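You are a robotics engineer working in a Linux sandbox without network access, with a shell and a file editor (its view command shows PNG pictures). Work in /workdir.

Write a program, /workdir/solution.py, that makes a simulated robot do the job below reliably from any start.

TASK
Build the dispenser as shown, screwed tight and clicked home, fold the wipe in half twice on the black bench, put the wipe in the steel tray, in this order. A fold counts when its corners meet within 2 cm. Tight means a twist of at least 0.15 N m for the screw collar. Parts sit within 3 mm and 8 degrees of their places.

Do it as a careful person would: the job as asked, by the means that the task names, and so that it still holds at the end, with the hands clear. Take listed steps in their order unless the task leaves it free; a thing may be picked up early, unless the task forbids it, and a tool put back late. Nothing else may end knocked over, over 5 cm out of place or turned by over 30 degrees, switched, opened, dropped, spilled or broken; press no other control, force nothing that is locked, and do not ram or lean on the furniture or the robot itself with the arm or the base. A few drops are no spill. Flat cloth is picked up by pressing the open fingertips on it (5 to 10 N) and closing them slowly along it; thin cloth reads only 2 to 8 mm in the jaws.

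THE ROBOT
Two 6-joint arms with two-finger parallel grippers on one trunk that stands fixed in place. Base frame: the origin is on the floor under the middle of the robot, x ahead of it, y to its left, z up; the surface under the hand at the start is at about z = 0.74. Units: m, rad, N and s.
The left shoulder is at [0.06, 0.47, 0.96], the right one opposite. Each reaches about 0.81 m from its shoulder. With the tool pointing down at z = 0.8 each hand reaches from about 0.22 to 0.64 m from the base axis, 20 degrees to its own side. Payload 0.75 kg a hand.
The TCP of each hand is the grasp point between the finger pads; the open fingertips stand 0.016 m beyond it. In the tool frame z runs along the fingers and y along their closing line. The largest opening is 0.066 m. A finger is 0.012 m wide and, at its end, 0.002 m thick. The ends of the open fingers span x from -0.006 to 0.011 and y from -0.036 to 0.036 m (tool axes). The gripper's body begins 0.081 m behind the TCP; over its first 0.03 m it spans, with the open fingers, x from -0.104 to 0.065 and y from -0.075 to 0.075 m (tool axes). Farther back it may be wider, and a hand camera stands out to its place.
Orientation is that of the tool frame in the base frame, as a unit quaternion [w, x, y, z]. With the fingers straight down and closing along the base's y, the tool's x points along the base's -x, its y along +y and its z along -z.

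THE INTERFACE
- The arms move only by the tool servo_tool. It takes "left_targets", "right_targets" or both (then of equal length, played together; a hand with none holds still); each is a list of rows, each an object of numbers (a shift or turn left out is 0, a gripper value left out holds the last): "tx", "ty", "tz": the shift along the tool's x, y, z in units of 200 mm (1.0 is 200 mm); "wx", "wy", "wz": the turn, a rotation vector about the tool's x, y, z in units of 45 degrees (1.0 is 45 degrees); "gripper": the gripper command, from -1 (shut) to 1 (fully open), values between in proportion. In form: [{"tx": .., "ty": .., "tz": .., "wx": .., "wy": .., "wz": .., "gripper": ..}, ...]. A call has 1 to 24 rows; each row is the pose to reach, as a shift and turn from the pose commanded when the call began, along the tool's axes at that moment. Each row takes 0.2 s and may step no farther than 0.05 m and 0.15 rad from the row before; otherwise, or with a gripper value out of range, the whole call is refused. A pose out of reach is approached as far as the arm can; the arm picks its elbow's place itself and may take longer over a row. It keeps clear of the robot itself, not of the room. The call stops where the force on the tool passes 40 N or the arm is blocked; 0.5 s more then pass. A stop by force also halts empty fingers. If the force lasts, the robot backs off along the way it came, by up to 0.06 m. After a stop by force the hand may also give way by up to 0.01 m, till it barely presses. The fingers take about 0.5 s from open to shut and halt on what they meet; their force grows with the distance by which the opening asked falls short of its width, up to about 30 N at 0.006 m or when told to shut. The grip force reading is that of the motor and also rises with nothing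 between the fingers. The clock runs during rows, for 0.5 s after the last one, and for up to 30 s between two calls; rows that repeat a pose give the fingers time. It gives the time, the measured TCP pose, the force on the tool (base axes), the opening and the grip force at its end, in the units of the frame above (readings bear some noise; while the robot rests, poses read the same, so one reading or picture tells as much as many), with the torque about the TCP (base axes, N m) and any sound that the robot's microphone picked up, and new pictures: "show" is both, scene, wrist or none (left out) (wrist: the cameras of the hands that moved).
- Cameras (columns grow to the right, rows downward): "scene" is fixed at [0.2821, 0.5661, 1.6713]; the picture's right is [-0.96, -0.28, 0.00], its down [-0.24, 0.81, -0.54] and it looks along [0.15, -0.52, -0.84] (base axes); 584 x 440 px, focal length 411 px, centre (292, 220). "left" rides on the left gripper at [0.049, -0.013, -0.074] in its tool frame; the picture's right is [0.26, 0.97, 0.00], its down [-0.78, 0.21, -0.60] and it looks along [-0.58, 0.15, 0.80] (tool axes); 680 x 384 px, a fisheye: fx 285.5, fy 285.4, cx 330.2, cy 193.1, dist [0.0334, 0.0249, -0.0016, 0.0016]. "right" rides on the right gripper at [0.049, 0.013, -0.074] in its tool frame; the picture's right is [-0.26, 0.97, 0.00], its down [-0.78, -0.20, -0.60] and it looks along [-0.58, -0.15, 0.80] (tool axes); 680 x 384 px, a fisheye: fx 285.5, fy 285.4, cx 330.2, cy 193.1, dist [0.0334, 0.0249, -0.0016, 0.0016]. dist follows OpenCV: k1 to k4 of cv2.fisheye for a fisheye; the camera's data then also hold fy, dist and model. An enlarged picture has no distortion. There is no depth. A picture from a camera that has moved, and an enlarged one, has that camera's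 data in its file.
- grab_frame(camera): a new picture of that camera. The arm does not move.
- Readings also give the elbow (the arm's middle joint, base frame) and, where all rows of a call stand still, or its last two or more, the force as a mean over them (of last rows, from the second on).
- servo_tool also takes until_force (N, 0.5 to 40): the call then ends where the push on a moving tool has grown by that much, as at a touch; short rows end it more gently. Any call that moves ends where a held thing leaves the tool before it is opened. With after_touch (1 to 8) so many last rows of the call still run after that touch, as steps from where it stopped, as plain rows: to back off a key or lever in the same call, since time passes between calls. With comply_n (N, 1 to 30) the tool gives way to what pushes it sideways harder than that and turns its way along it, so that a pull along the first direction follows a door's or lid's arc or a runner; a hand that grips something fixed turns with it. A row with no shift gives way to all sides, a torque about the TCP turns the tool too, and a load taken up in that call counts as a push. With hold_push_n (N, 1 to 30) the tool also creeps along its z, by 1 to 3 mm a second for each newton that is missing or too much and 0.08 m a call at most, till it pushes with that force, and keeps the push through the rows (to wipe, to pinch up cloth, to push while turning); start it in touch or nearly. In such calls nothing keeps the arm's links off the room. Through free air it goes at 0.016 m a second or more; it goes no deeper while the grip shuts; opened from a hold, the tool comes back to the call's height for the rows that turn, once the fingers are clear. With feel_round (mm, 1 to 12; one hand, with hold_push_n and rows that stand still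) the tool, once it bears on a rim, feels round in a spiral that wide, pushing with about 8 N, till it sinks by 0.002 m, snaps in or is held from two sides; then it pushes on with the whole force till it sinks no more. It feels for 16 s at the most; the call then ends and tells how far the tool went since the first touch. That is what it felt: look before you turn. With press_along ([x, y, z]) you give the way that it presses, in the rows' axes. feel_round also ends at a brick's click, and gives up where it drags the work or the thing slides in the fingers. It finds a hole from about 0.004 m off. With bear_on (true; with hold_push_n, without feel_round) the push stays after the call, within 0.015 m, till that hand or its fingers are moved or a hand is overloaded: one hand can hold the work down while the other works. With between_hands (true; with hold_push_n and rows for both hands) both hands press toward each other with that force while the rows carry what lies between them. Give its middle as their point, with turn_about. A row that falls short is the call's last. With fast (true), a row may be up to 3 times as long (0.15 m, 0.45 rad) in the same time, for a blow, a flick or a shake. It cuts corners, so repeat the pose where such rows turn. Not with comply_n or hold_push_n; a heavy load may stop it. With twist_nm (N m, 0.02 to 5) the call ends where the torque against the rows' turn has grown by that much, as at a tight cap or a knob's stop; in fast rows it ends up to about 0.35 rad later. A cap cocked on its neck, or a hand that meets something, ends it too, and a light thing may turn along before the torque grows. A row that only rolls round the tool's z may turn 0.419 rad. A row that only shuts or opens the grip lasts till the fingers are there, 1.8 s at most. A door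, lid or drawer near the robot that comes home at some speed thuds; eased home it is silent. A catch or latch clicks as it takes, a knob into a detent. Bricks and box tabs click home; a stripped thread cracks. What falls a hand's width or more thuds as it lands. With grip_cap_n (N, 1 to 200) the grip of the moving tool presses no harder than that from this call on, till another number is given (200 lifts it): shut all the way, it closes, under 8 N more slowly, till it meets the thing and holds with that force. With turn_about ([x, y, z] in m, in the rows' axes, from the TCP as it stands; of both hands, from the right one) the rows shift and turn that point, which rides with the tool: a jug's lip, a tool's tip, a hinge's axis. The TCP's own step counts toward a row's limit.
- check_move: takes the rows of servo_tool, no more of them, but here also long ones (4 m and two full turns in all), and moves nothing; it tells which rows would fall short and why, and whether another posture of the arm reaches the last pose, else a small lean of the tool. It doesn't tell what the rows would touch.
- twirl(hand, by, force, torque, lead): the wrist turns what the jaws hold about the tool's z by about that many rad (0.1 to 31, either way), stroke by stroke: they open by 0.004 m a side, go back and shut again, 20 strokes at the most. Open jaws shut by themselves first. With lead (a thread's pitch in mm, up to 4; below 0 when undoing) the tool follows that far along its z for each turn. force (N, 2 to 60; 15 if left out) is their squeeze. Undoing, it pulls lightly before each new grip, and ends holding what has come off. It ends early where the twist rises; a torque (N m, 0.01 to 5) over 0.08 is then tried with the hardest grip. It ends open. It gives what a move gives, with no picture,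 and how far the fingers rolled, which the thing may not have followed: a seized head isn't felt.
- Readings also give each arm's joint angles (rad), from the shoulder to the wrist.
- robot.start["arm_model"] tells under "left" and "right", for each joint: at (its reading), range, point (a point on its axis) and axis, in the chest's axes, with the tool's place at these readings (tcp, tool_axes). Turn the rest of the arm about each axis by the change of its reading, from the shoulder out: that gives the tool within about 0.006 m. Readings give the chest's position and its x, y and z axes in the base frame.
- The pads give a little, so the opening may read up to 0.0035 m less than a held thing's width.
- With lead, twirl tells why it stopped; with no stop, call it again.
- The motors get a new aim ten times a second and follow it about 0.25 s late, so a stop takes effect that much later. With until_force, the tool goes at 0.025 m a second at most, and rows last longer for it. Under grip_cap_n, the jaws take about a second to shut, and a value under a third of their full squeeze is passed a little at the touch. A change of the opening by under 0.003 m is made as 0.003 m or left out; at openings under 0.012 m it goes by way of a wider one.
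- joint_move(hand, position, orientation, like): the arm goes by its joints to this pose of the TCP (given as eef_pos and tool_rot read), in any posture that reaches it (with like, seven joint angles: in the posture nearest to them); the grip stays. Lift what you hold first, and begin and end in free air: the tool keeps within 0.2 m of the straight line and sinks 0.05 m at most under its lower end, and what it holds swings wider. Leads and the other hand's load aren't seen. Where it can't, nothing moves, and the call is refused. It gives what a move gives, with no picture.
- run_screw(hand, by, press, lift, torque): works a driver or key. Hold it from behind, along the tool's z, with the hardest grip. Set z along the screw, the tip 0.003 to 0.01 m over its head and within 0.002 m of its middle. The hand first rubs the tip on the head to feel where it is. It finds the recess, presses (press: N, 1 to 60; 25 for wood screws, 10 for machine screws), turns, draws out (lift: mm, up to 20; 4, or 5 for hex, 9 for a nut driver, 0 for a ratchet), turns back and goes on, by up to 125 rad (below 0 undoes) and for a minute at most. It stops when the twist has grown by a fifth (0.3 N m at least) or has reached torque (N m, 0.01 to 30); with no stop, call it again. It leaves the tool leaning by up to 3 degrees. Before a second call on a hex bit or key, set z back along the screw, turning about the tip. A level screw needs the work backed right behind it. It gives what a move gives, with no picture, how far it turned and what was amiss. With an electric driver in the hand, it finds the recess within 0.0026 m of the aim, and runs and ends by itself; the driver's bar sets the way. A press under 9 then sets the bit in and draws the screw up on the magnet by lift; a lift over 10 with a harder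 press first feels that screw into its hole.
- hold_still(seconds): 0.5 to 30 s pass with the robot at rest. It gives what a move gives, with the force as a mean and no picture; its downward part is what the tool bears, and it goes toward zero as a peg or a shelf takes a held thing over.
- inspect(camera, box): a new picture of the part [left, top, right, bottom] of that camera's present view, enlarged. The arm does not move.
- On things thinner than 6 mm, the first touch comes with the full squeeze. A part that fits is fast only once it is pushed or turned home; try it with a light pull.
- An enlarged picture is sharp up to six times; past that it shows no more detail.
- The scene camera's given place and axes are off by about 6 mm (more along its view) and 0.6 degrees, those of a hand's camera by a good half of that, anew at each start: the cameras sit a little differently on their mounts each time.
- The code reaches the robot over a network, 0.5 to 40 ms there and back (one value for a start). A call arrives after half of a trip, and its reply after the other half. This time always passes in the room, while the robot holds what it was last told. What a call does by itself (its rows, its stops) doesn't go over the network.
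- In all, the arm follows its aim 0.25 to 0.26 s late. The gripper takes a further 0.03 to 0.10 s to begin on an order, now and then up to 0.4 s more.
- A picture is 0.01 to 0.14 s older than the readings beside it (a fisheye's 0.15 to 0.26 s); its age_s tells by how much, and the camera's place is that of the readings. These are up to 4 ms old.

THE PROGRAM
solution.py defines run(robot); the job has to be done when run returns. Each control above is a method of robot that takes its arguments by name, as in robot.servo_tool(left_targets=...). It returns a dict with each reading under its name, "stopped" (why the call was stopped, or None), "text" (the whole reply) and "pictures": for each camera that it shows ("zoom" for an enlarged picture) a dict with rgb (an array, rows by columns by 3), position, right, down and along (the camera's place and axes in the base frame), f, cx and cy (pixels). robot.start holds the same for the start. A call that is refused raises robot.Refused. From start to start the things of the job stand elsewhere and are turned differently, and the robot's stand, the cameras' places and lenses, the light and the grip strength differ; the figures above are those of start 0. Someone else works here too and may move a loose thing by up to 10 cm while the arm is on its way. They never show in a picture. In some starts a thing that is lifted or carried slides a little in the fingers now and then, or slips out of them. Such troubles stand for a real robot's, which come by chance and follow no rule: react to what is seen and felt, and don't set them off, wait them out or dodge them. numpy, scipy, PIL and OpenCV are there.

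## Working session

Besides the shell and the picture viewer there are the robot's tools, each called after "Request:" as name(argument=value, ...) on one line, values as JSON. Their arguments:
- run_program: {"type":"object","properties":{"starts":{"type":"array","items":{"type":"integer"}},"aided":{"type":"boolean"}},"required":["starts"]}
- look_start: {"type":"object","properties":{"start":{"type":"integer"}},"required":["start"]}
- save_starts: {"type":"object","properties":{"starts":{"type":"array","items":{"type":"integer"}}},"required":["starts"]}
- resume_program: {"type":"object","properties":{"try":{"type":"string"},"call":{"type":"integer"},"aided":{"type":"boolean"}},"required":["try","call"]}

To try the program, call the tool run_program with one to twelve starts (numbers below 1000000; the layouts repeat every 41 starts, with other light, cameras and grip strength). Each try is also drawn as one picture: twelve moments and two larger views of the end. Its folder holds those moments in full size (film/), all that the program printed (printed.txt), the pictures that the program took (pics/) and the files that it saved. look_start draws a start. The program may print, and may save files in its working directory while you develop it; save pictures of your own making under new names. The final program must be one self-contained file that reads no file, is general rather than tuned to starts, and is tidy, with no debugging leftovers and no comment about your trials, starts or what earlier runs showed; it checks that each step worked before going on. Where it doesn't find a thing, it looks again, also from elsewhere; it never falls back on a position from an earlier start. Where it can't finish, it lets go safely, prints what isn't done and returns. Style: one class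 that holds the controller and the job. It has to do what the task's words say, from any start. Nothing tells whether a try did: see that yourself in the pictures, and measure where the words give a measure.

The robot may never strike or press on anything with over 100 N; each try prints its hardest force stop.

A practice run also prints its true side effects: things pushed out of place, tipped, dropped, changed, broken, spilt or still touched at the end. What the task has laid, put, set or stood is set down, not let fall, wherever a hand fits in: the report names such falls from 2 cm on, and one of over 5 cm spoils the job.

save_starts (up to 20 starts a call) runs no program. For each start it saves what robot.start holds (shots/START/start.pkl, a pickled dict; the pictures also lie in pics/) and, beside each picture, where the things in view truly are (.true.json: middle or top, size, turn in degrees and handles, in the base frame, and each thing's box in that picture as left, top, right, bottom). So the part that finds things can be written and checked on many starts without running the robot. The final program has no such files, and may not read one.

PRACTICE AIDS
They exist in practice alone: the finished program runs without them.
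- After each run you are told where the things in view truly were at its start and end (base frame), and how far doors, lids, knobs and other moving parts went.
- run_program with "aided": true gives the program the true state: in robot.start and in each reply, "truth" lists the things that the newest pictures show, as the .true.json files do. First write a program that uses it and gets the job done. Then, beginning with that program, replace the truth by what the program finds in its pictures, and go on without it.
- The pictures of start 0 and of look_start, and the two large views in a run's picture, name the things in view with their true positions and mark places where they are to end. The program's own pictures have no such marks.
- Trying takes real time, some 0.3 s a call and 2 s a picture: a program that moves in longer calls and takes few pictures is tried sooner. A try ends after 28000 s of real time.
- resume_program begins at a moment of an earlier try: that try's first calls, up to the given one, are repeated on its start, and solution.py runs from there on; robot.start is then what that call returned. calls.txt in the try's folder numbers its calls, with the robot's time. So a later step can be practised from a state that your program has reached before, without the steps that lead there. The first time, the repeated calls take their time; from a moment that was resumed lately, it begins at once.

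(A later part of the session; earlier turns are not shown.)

Request:
run_program(starts=[0,3,5,9,18,7,8,10,12,4,15,2], aided=true)

```text
start 0: the program ran to its end; ended at 211 s after 130 calls; force stops 0; side effects: none; picture: runs/025_start0/film.png
truly, at the start (base frame, m): dispenser bottle middle [0.59, 0.209, 0.783], turned -68.0 degrees; dispenser pump middle [0.66, 0.358, 0.752], turned 157.0 degrees; travel lock sleeve middle [0.44, 0.381, 0.752], turned -84.0 degrees; screw collar middle [0.506, 0.38, 0.747], turned -166.0 degrees; pump dish middle [0.322, 0.244, 0.75], turned 137.0 degrees; dust cover middle [0.355, 0.378, 0.747], turned -147.0 degrees; wipe middle [0.456, -0.036, 0.74], its own corners [[0.306, 0.127, 0.741], [0.294, -0.175, 0.741], [0.597, -0.193, 0.741], [0.609, 0.11, 0.741]], 100% lying open; black bench top [0.602, 0.0, 0.74], turned -90.0 degrees; tray top [0.46, -0.335, 0.744], turned -90.0 degrees; steel tray middle [0.46, -0.335, 0.751], turned -90.0 degrees; pump stand middle [0.585, 0.39, 0.779], turned -90.0 degrees
truly, at the end (base frame, m): dispenser bottle middle [0.59, 0.209, 0.783], turned -68.0 degrees; dispenser pump middle [0.66, 0.358, 0.752], turned 157.0 degrees; travel lock sleeve middle [0.44, 0.381, 0.752], turned -84.0 degrees; screw collar middle [0.506, 0.38, 0.747], turned -166.0 degrees; pump dish middle [0.322, 0.244, 0.75], turned 137.0 degrees; dust cover middle [0.355, 0.378, 0.747], turned -147.0 degrees; wipe middle [0.455, -0.33, 0.749], its own corners [[0.381, -0.279, 0.745], [0.361, -0.26, 0.745], [0.363, -0.282, 0.753], [0.391, -0.272, 0.745]], 29% lying open; black bench top [0.602, 0.0, 0.74], turned -90.0 degrees; tray top [0.46, -0.335, 0.744], turned -90.0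 degrees; steel tray middle [0.46, -0.335, 0.751], turned -90.0 degrees; pump stand middle [0.585, 0.39, 0.779], turned -90.0 degrees

start 3: the program ran to its end; ended at 196 s after 125 calls; force stops 0; side effects: none; picture: runs/025_start3/film.png
truly, at the start (base frame, m): dispenser bottle middle [0.486, 0.415, 0.783], turned -89.0 degrees; dispenser pump middle [0.337, 0.498, 0.752], turned -64.0 degrees; travel lock sleeve middle [0.341, 0.177, 0.752], turned 51.0 degrees; screw collar middle [0.372, 0.236, 0.747], turned 82.0 degrees; pump dish middle [0.353, 0.363, 0.75], turned -86.0 degrees; dust cover middle [0.573, 0.193, 0.747], turned -78.0 degrees; wipe middle [0.487, -0.019, 0.74], its own corners [[0.327, 0.135, 0.741], [0.334, -0.167, 0.741], [0.637, -0.167, 0.741], [0.631, 0.136, 0.741]], 100% lying open; black bench top [0.602, 0.0, 0.74], turned -90.0 degrees; tray top [0.46, -0.335, 0.744], turned -90.0 degrees; steel tray middle [0.46, -0.335, 0.751], turned -90.0 degrees; pump stand middle [0.585, 0.39, 0.779], turned -90.0 degrees
truly, at the end (base frame, m): dispenser bottle middle [0.486, 0.415, 0.783], turned -89.0 degrees; dispenser pump middle [0.337, 0.498, 0.752], turned -64.0 degrees; travel lock sleeve middle [0.341, 0.177, 0.752], turned 51.0 degrees; screw collar middle [0.372, 0.236, 0.747], turned 82.0 degrees; pump dish middle [0.353, 0.363, 0.75], turned -86.0 degrees; dust cover middle [0.573, 0.193, 0.747], turned -78.0 degrees; wipe middle [0.463, -0.329, 0.749], its own corners [[0.399, -0.276, 0.745], [0.379, -0.247, 0.748], [0.375, -0.254, 0.75], [0.406, -0.281, 0.744]], 30% lying open; black bench top [0.602, 0.0, 0.74], turned -90.0 degrees; steel tray middle [0.46, -0.335, 0.751], turned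 -90.0 degrees; pump stand middle [0.585, 0.39, 0.779], turned -90.0 degrees

start 5: the program ran to its end; ended at 178 s after 112 calls; force stops 0; side effects: none; picture: runs/025_start5/film.png
truly, at the start (base frame, m): dispenser bottle middle [0.329, 0.372, 0.783], turned -122.0 degrees; dispenser pump middle [0.407, 0.229, 0.752], turned 114.0 degrees; travel lock sleeve middle [0.506, 0.435, 0.752], turned -59.0 degrees; screw collar middle [0.55, 0.349, 0.747], turned -7.0 degrees; pump dish middle [0.59, 0.232, 0.75], turned -10.0 degrees; dust cover middle [0.525, 0.525, 0.747], turned 112.0 degrees; wipe middle [0.513, 0.013, 0.74], its own corners [[0.36, 0.174, 0.741], [0.353, -0.129, 0.741], [0.657, -0.141, 0.741], [0.663, 0.161, 0.741]], 100% lying open; black bench top [0.602, 0.05, 0.74], turned -90.0 degrees; tray top [0.46, -0.285, 0.744], turned -90.0 degrees; pump stand middle [0.585, 0.44, 0.779], turned -90.0 degrees; steel tray middle [0.46, -0.285, 0.751], turned -90.0 degrees; dispenser leaflet middle [0.79, 0.221, 0.873], turned -92.0 degrees
truly, at the end (base frame, m): dispenser bottle middle [0.329, 0.372, 0.783], turned -122.0 degrees; dispenser pump middle [0.407, 0.229, 0.752], turned 114.0 degrees; travel lock sleeve middle [0.506, 0.435, 0.752], turned -59.0 degrees; screw collar middle [0.55, 0.349, 0.747], turned -7.0 degrees; pump dish middle [0.59, 0.232, 0.75], turned -10.0 degrees; dust cover middle [0.525, 0.525, 0.747], turned 112.0 degrees; wipe middle [0.487, 0.029, 0.746], its own corners [[0.487, 0.108, 0.743], [0.494, 0.133, 0.755], [0.491, 0.131, 0.759], [0.479, 0.12, 0.741]], 28% lying open; black bench top [0.602, 0.05, 0.74], turned -90.0 degrees; tray top [0.46, -0.285, 0.744], turned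 -90.0 degrees; steel tray middle [0.46, -0.285, 0.751], turned -90.0 degrees; pump stand middle [0.585, 0.44, 0.779], turned -90.0 degrees
^^^^^^
  File "solution.py", line 1809, in straddle
    arm, stance = route.arm, self.pinching(route)
                  ^^^^^^^^^
AttributeError: 'types.SimpleNamespace' object has no attribute 'arm'

start 9: the program ran to its end; ended at 193 s after 125 calls; force stops 1, the hardest at 40 N; side effects: none; picture: runs/025_start9/film.png
truly, at the start (base frame, m): dispenser bottle middle [0.397, 0.437, 0.783], turned 77.0 degrees; dispenser pump middle [0.647, 0.467, 0.752], turned 177.0 degrees; travel lock sleeve middle [0.374, 0.291, 0.752], turned 113.0 degrees; screw collar middle [0.312, 0.255, 0.747], turned -141.0 degrees; pump dish middle [0.508, 0.481, 0.75], turned 61.0 degrees; dust cover middle [0.586, 0.316, 0.747], turned 7.0 degrees; wipe middle [0.446, 0.039, 0.74], its own corners [[0.303, 0.209, 0.741], [0.277, -0.092, 0.741], [0.579, -0.124, 0.741], [0.606, 0.177, 0.741]], 100% lying open; black bench top [0.602, 0.05, 0.74], turned -90.0 degrees; tray top [0.46, -0.285, 0.744], turned -90.0 degrees; pump stand middle [0.585, 0.44, 0.779], turned -90.0 degrees; steel tray middle [0.46, -0.285, 0.751], turned -90.0 degrees
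truly, at the end (base frame, m): dispenser bottle middle [0.397, 0.437, 0.783], turned 77.0 degrees; dispenser pump middle [0.647, 0.467, 0.752], turned 177.0 degrees; travel lock sleeve middle [0.374, 0.291, 0.752], turned 113.0 degrees; screw collar middle [0.312, 0.255, 0.747], turned -141.0 degrees; pump dish middle [0.508, 0.481, 0.75], turned 61.0 degrees; dust cover middle [0.586, 0.316, 0.747], turned 7.0 degrees; wipe middle [0.479, 0.048, 0.745], its own corners [[0.457, 0.135, 0.741], [0.502, 0.163, 0.758], [0.497, 0.151, 0.755], [0.475, 0.123, 0.741]], 30% lying open; black bench top [0.602, 0.05, 0.74], turned -90.0 degrees; tray top [0.46, -0.285, 0.744], turned -90.0 degrees; steel tray middle [0.46, -0.285, 0.751], turned -90.0 degrees; pump stand middle [0.585, 0.44, 0.779], turned -90.0 degrees

start 18: the program ran to its end; ended at 202 s after 132 calls; force stops 1, the hardest at 40 N; side effects: none; picture: runs/025_start18/film.png
truly, at the start (base frame, m): dispenser bottle middle [0.322, 0.257, 0.783], turned -172.0 degrees; dispenser pump middle [0.417, 0.465, 0.752], turned -24.0 degrees; travel lock sleeve middle [0.468, 0.361, 0.752], turned -152.0 degrees; screw collar middle [0.563, 0.26, 0.747], turned 20.0 degrees; pump dish middle [0.317, 0.403, 0.75], turned -162.0 degrees; dust cover middle [0.545, 0.352, 0.747], turned -69.0 degrees; wipe middle [0.458, 0.003, 0.74], its own corners [[0.298, 0.157, 0.741], [0.304, -0.145, 0.741], [0.608, -0.145, 0.741], [0.602, 0.158, 0.741]], 100% lying open; black bench top [0.552, 0.05, 0.74], turned -90.0 degrees; tray top [0.41, -0.285, 0.744], turned -90.0 degrees; pump stand middle [0.535, 0.44, 0.779], turned -90.0 degrees; steel tray middle [0.41, -0.285, 0.751],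 turned -90.0 degrees
truly, at the end (base frame, m): dispenser bottle middle [0.322, 0.257, 0.783], turned -172.0 degrees; dispenser pump middle [0.417, 0.465, 0.752], turned -24.0 degrees; travel lock sleeve middle [0.468, 0.361, 0.752], turned -152.0 degrees; screw collar middle [0.563, 0.26, 0.747], turned 20.0 degrees; pump dish middle [0.317, 0.403, 0.75], turned -162.0 degrees; dust cover middle [0.545, 0.352, 0.747], turned -69.0 degrees; wipe middle [0.457, -0.005, 0.746], its own corners [[0.424, 0.084, 0.744], [0.46, 0.113, 0.756], [0.43, 0.076, 0.764], [0.439, 0.077, 0.741]], 29% lying open; black bench top [0.552, 0.05, 0.74], turned -90.0 degrees; tray top [0.41, -0.285, 0.744], turned -90.0 degrees; pump stand middle [0.535, 0.44, 0.779], turned -90.0 degrees; steel tray middle [0.41, -0.285, 0.751], turned -90.0 degrees

start 7: the program ran to its end; ended at 175 s after 109 calls; force stops 0; side effects: none; picture: runs/025_start7/film.png
truly, at the start (base frame, m): dispenser bottle middle [0.395, 0.34, 0.783], turned 103.0 degrees; dispenser pump middle [0.371, 0.183, 0.752], turned -102.0 degrees; travel lock sleeve middle [0.324, 0.355, 0.752], turned -128.0 degrees; screw collar middle [0.312, 0.417, 0.747], turned -87.0 degrees; pump dish middle [0.549, 0.177, 0.75], turned -178.0 degrees; dust cover middle [0.549, 0.258, 0.747], turned 163.0 degrees; wipe middle [0.426, -0.006, 0.74], its own corners [[0.261, 0.143, 0.741], [0.277, -0.159, 0.741], [0.581, -0.149, 0.741], [0.565, 0.153, 0.741]], 100% lying open; black bench top [0.602, 0.0, 0.74], turned -90.0 degrees; tray top [0.46, -0.335, 0.744], turned -90.0 degrees; pump stand middle [0.585, 0.39, 0.779], turned -90.0 degrees; steel tray middle [0.46, -0.335, 0.751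], turned -90.0 degrees
truly, at the end (base frame, m): dispenser bottle middle [0.395, 0.34, 0.783], turned 103.0 degrees; dispenser pump middle [0.371, 0.183, 0.752], turned -102.0 degrees; travel lock sleeve middle [0.324, 0.355, 0.752], turned -128.0 degrees; screw collar middle [0.312, 0.417, 0.747], turned -87.0 degrees; pump dish middle [0.549, 0.177, 0.75], turned -178.0 degrees; dust cover middle [0.549, 0.258, 0.747], turned 163.0 degrees; wipe middle [0.466, 0.022, 0.745], its own corners [[0.424, 0.102, 0.741], [0.455, 0.141, 0.749], [0.454, 0.112, 0.744], [0.456, 0.093, 0.74]], 31% lying open; black bench top [0.602, 0.0, 0.74], turned -90.0 degrees; tray top [0.46, -0.335, 0.744], turned -90.0 degrees; steel tray middle [0.46, -0.335, 0.751], turned -90.0 degrees; pump stand middle [0.585, 0.39, 0.779], turned -90.0 degrees
^^^^^^
  File "solution.py", line 1809, in straddle
    arm, stance = route.arm, self.pinching(route)
                  ^^^^^^^^^
AttributeError: 'types.SimpleNamespace' object has no attribute 'arm'

start 8: the program ran to its end; ended at 185 s after 121 calls; force stops 2, the hardest at 40 N; side effects: none; picture: runs/025_start8/film.png
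truly, at the start (base frame, m): dispenser bottle middle [0.318, 0.523, 0.783], turned 151.0 degrees; dispenser pump middle [0.603, 0.219, 0.752], turned 102.0 degrees; travel lock sleeve middle [0.605, 0.166, 0.752], turned 161.0 degrees; screw collar middle [0.308, 0.219, 0.747], turned 142.0 degrees; pump dish middle [0.623, 0.351, 0.75], turned -85.0 degrees; dust cover middle [0.41, 0.448, 0.747], turned 9.0 degrees; wipe middle [0.386, 0.023, 0.74], its own corners [[0.211, 0.16, 0.741], [0.248, -0.14, 0.741], [0.551, -0.109, 0.741], [0.513, 0.192, 0.741]], 100% lying open; black bench top [0.552, 0.05, 0.74], turned -90.0 degrees; tray top [0.41, -0.285, 0.744], turned -90.0 degrees; steel tray middle [0.41, -0.285, 0.751], turned -90.0 degrees; pump stand middle [0.535, 0.44, 0.779], turned -90.0 degrees
truly, at the end (base frame, m): dispenser bottle middle [0.318, 0.523, 0.783], turned 151.0 degrees; dispenser pump middle [0.603, 0.219, 0.752], turned 102.0 degrees; travel lock sleeve middle [0.605, 0.166, 0.752], turned 161.0 degrees; screw collar middle [0.308, 0.219, 0.747], turned 142.0 degrees; pump dish middle [0.623, 0.351, 0.75], turned -85.0 degrees; dust cover middle [0.41, 0.448, 0.747], turned 9.0 degrees; wipe middle [0.466, 0.06, 0.747], its own corners [[0.469, 0.125, 0.742], [0.476, 0.148, 0.76], [0.47, 0.153, 0.761], [0.466, 0.14, 0.741]], 27% lying open; black bench top [0.552, 0.05, 0.74], turned -90.0 degrees; tray top [0.41, -0.285, 0.744], turned -90.0 degrees; pump stand middle [0.535, 0.44, 0.779], turned -90.0 degrees; steel tray middle [0.41, -0.285, 0.751], turned -90.0 degrees
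870, in lay_in_tray
    routes, style = plan.routes, plan.routes[0].style
                                 ^^^^^^^^^^^^^^^^^^^^
AttributeError: 'types.SimpleNamespace' object has no attribute 'style'

start 10: the program ran to its end; ended at 170 s after 107 calls; force stops 0; side effects: none; picture: runs/025_start10/film.png
truly, at the start (base frame, m): dispenser bottle middle [0.302, 0.476, 0.783], turned 58.0 degrees; dispenser pump middle [0.441, 0.232, 0.752], turned 129.0 degrees; travel lock sleeve middle [0.688, 0.432, 0.752], turned -8.0 degrees; screw collar middle [0.253, 0.224, 0.747], turned -118.0 degrees; pump dish middle [0.345, 0.222, 0.75], turned 172.0 degrees; dust cover middle [0.289, 0.317, 0.747], turned -14.0 degrees; wipe middle [0.459, 0.009, 0.74], its own corners [[0.304, 0.168, 0.741], [0.3, -0.134, 0.741], [0.604, -0.144, 0.741], [0.608, 0.159, 0.741]], 100% lying open; black bench top [0.552, 0.05, 0.74], turned -90.0 degrees; tray top [0.41, -0.285, 0.744], turned -90.0 degrees; pump stand middle [0.535, 0.44, 0.779], turned -90.0 degrees; steel tray middle [0.41, -0.285, 0.751], turned -90.0 degrees
truly, at the end (base frame, m): dispenser pump middle [0.441, 0.232, 0.752], turned 129.0 degrees; travel lock sleeve middle [0.688, 0.432, 0.752], turned -8.0 degrees; screw collar middle [0.253, 0.224, 0.747], turned -118.0 degrees; pump dish middle [0.345, 0.222, 0.75], turned 172.0 degrees; dust cover middle [0.289, 0.317, 0.747], turned -14.0 degrees; wipe middle [0.476, 0.068, 0.744], its own corners [[0.459, 0.156, 0.741], [0.48, 0.189, 0.75], [0.471, 0.175, 0.751], [0.468, 0.144, 0.741]], 31% lying open; black bench top [0.552, 0.05, 0.74], turned -90.0 degrees; tray top [0.41, -0.285, 0.744], turned -90.0 degrees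; pump stand middle [0.535, 0.44, 0.779], turned -90.0 degrees; steel tray middle [0.41, -0.285, 0.751], turned -90.0 degrees
870, in lay_in_tray
    routes, style = plan.routes, plan.routes[0].style
                                 ^^^^^^^^^^^^^^^^^^^^
AttributeError: 'types.SimpleNamespace' object has no attribute 'style'

start 12: the program ran to its end; ended at 255 s after 166 calls; force stops 0; side effects: none; picture: runs/025_start12/film.png
truly, at the start (base frame, m): dispenser bottle middle [0.494, 0.25, 0.783], turned -178.0 degrees; dispenser pump middle [0.303, 0.319, 0.752], turned 6.0 degrees; travel lock sleeve middle [0.71, 0.486, 0.752], turned -83.0 degrees; screw collar middle [0.389, 0.546, 0.747], turned -62.0 degrees; pump dish middle [0.483, 0.534, 0.75], turned -106.0 degrees; dust cover middle [0.359, 0.46, 0.747], turned 134.0 degrees; wipe middle [0.375, 0.014, 0.74], its own corners [[0.203, 0.154, 0.741], [0.235, -0.147, 0.741], [0.537, -0.121, 0.741], [0.505, 0.18, 0.741]], 100% lying open; black bench top [0.552, 0.05, 0.74], turned -90.0 degrees; tray top [0.41, -0.285, 0.744], turned -90.0 degrees; pump stand middle [0.535, 0.44, 0.779], turned -90.0 degrees; steel tray middle [0.41, -0.285, 0.751], turned -90.0 degrees; dispenser leaflet middle [0.75, 0.123, 0.873], turned -95.0 degrees
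truly, at the end (base frame, m): dispenser bottle middle [0.494, 0.25, 0.783], turned -178.0 degrees; dispenser pump middle [0.303, 0.319, 0.752], turned 6.0 degrees; travel lock sleeve middle [0.71, 0.486, 0.752], turned -83.0 degrees; screw collar middle [0.389, 0.546, 0.747], turned -62.0 degrees; pump dish middle [0.483, 0.534, 0.75], turned -106.0 degrees; dust cover middle [0.359, 0.46, 0.747], turned 134.0 degrees; wipe middle [0.375, -0.208, 0.761], its own corners [[0.478, -0.363, 0.745], [0.301, -0.169, 0.741], [0.357, -0.146, 0.741], [0.371, -0.114, 0.77]], 35% lying open; black bench top [0.552, 0.05, 0.74], turned -90.0 degrees; tray top [0.41, -0.285, 0.744], turned -90.0 degrees; pump stand middle [0.535, 0.44, 0.779], turned -90.0 degrees; steel tray middle [0.41, -0.285, 0.751], turned -90.0 degrees

start 4: the program ran to its end; ended at 200 s after 121 calls; force stops 0; side effects: none; picture: runs/025_start4/film.png
truly, at the start (base frame, m): dispenser bottle middle [0.492, 0.53, 0.783], turned 21.0 degrees; dispenser pump middle [0.382, 0.297, 0.752], turned -46.0 degrees; travel lock sleeve middle [0.38, 0.53, 0.752], turned 78.0 degrees; screw collar middle [0.569, 0.282, 0.747], turned 9.0 degrees; pump dish middle [0.301, 0.178, 0.75], turned -119.0 degrees; dust cover middle [0.444, 0.419, 0.747], turned -100.0 degrees; wipe middle [0.448, -0.021, 0.74], its own corners [[0.285, 0.129, 0.741], [0.298, -0.173, 0.741], [0.601, -0.166, 0.741], [0.589, 0.137, 0.741]], 100% lying open; black bench top [0.552, 0.0, 0.74], turned -90.0 degrees; tray top [0.41, -0.335, 0.744], turned -90.0 degrees; pump stand middle [0.535, 0.39, 0.779], turned -90.0 degrees; steel tray middle [0.41, -0.335, 0.751], turned -90.0 degrees
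truly, at the end (base frame, m): dispenser bottle middle [0.492, 0.53, 0.783], turned 21.0 degrees; dispenser pump middle [0.382, 0.297, 0.752], turned -46.0 degrees; travel lock sleeve middle [0.38, 0.53, 0.752], turned 78.0 degrees; screw collar middle [0.569, 0.282, 0.747], turned 9.0 degrees; pump dish middle [0.301, 0.178, 0.75], turned -119.0 degrees; dust cover middle [0.444, 0.419, 0.747], turned -100.0 degrees; wipe middle [0.428, -0.326, 0.748], its own corners [[0.359, -0.265, 0.745], [0.37, -0.229, 0.759], [0.36, -0.241, 0.757], [0.386, -0.259, 0.744]], 30% lying open; tray top [0.41, -0.335, 0.744], turned -90.0 degrees; steel tray middle [0.41, -0.335, 0.751], turned -90.0 degrees; pump stand middle [0.535, 0.39, 0.779], turned -90.0 degrees

start 15: the program ran to its end; ended at 207 s after 124 calls; force stops 0; side effects: none; picture: runs/025_start15/film.png
truly, at the start (base frame, m): dispenser bottle middle [0.579, 0.497, 0.783], turned 72.0 degrees; dispenser pump middle [0.358, 0.175, 0.752], turned -93.0 degrees; travel lock sleeve middle [0.395, 0.313, 0.752], turned 155.0 degrees; screw collar middle [0.314, 0.348, 0.747], turned 137.0 degrees; pump dish middle [0.576, 0.187, 0.75], turned -76.0 degrees; dust cover middle [0.688, 0.386, 0.747], turned -114.0 degrees; wipe middle [0.466, -0.054, 0.74], its own corners [[0.3, 0.093, 0.741], [0.319, -0.209, 0.741], [0.622, -0.195, 0.741], [0.603, 0.107, 0.741]], 100% lying open; black bench top [0.602, 0.0, 0.74], turned -90.0 degrees; steel tray middle [0.46, -0.335, 0.751], turned -90.0 degrees; pump stand middle [0.585, 0.39, 0.779], turned -90.0 degrees
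truly, at the end (base frame, m): dispenser bottle middle [0.579, 0.497, 0.783], turned 72.0 degrees; dispenser pump middle [0.358, 0.175, 0.752], turned -93.0 degrees; travel lock sleeve middle [0.395, 0.313, 0.752], turned 155.0 degrees; screw collar middle [0.314, 0.348, 0.747], turned 137.0 degrees; pump dish middle [0.576, 0.187, 0.75], turned -76.0 degrees; dust cover middle [0.688, 0.386, 0.747], turned -114.0 degrees; wipe middle [0.443, -0.333, 0.749], its own corners [[0.353, -0.317, 0.752], [0.361, -0.271, 0.77], [0.353, -0.287, 0.763], [0.372, -0.307, 0.744]], 29% lying open; tray top [0.46, -0.336, 0.744], turned -90.0 degrees; steel tray middle [0.46, -0.336, 0.751], turned -90.0 degrees; pump stand middle [0.585, 0.39, 0.779], turned -90.0 degrees

start 2: the program ran to its end; ended at 229 s after 145 calls; force stops 0; side effects: none; picture: runs/025_start2/film.png
truly, at the start (base frame, m): dispenser bottle middle [0.442, 0.377, 0.783], turned 32.0 degrees; dispenser pump middle [0.581, 0.506, 0.752], turned 17.0 degrees; travel lock sleeve middle [0.431, 0.303, 0.752], turned -151.0 degrees; screw collar middle [0.703, 0.188, 0.747], turned -161.0 degrees; pump dish middle [0.419, 0.2, 0.75], turned -87.0 degrees; dust cover middle [0.746, 0.503, 0.747], turned 3.0 degrees; wipe middle [0.5, -0.026, 0.74], its own corners [[0.323, 0.108, 0.741], [0.365, -0.192, 0.741], [0.667, -0.155, 0.741], [0.625, 0.145, 0.741]], 100% lying open; black bench top [0.652, 0.0, 0.74], turned -90.0 degrees; tray top [0.51, -0.335, 0.744], turned -90.0 degrees; pump stand middle [0.635, 0.39, 0.779], turned -90.0 degrees
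truly, at the end (base frame, m): dispenser bottle middle [0.442, 0.377, 0.783], turned 32.0 degrees; dispenser pump middle [0.581, 0.506, 0.752], turned 17.0 degrees; travel lock sleeve middle [0.431, 0.303, 0.752], turned -151.0 degrees; screw collar middle [0.703, 0.188, 0.747], turned -161.0 degrees; pump dish middle [0.419, 0.2, 0.75], turned -87.0 degrees; dust cover middle [0.746, 0.503, 0.747], turned 3.0 degrees; wipe middle [0.543, -0.355, 0.759], its own corners [[0.533, -0.324, 0.746], [0.435, -0.267, 0.753], [0.587, -0.419, 0.762], [0.48, -0.336, 0.745]], 21% lying open; black bench top [0.652, 0.0, 0.74], turned -90.0 degrees; tray top [0.51, -0.335, 0.744], turned -90.0 degrees; steel tray middle [0.51, -0.335, 0.751], turned -90.0 degrees; pump stand middle [0.635, 0.39, 0.779], turned -90.0 degrees
```

```bash
cd /workdir && ls && wc -l src/*.py dev/*.py
```

```text
dev
pics
runs
shots
solution.py
src
start0
tmp
tools
   105 src/00_head.py
    72 src/05_shapes.py
   106 src/06_parts.py
    34 src/10_class.py
   225 src/20_arm.py
   223 src/30_vision.py
   199 src/40_survey.py
   106 src/50_plan.py
   466 src/60_build.py
   343 src/70_wipe.py
     6 dev/asm1.py
     1 dev/cache.py
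    53 dev/cloth1.py
    45 dev/cloth2.py
    54 dev/cloth3.py
    18 dev/cloth4.py
    55 dev/cloth5.py
    54 dev/cloth6.py
    23 dev/cloth7.py
    43 dev/cloth_util.py
    15 dev/fine1.py
    15 dev/fine2.py
    27 dev/grip1.py
    19 dev/peck1.py
    29 dev/spy.py
    15 dev/survey0.py
    55 dev/util.py
  2406 total
```

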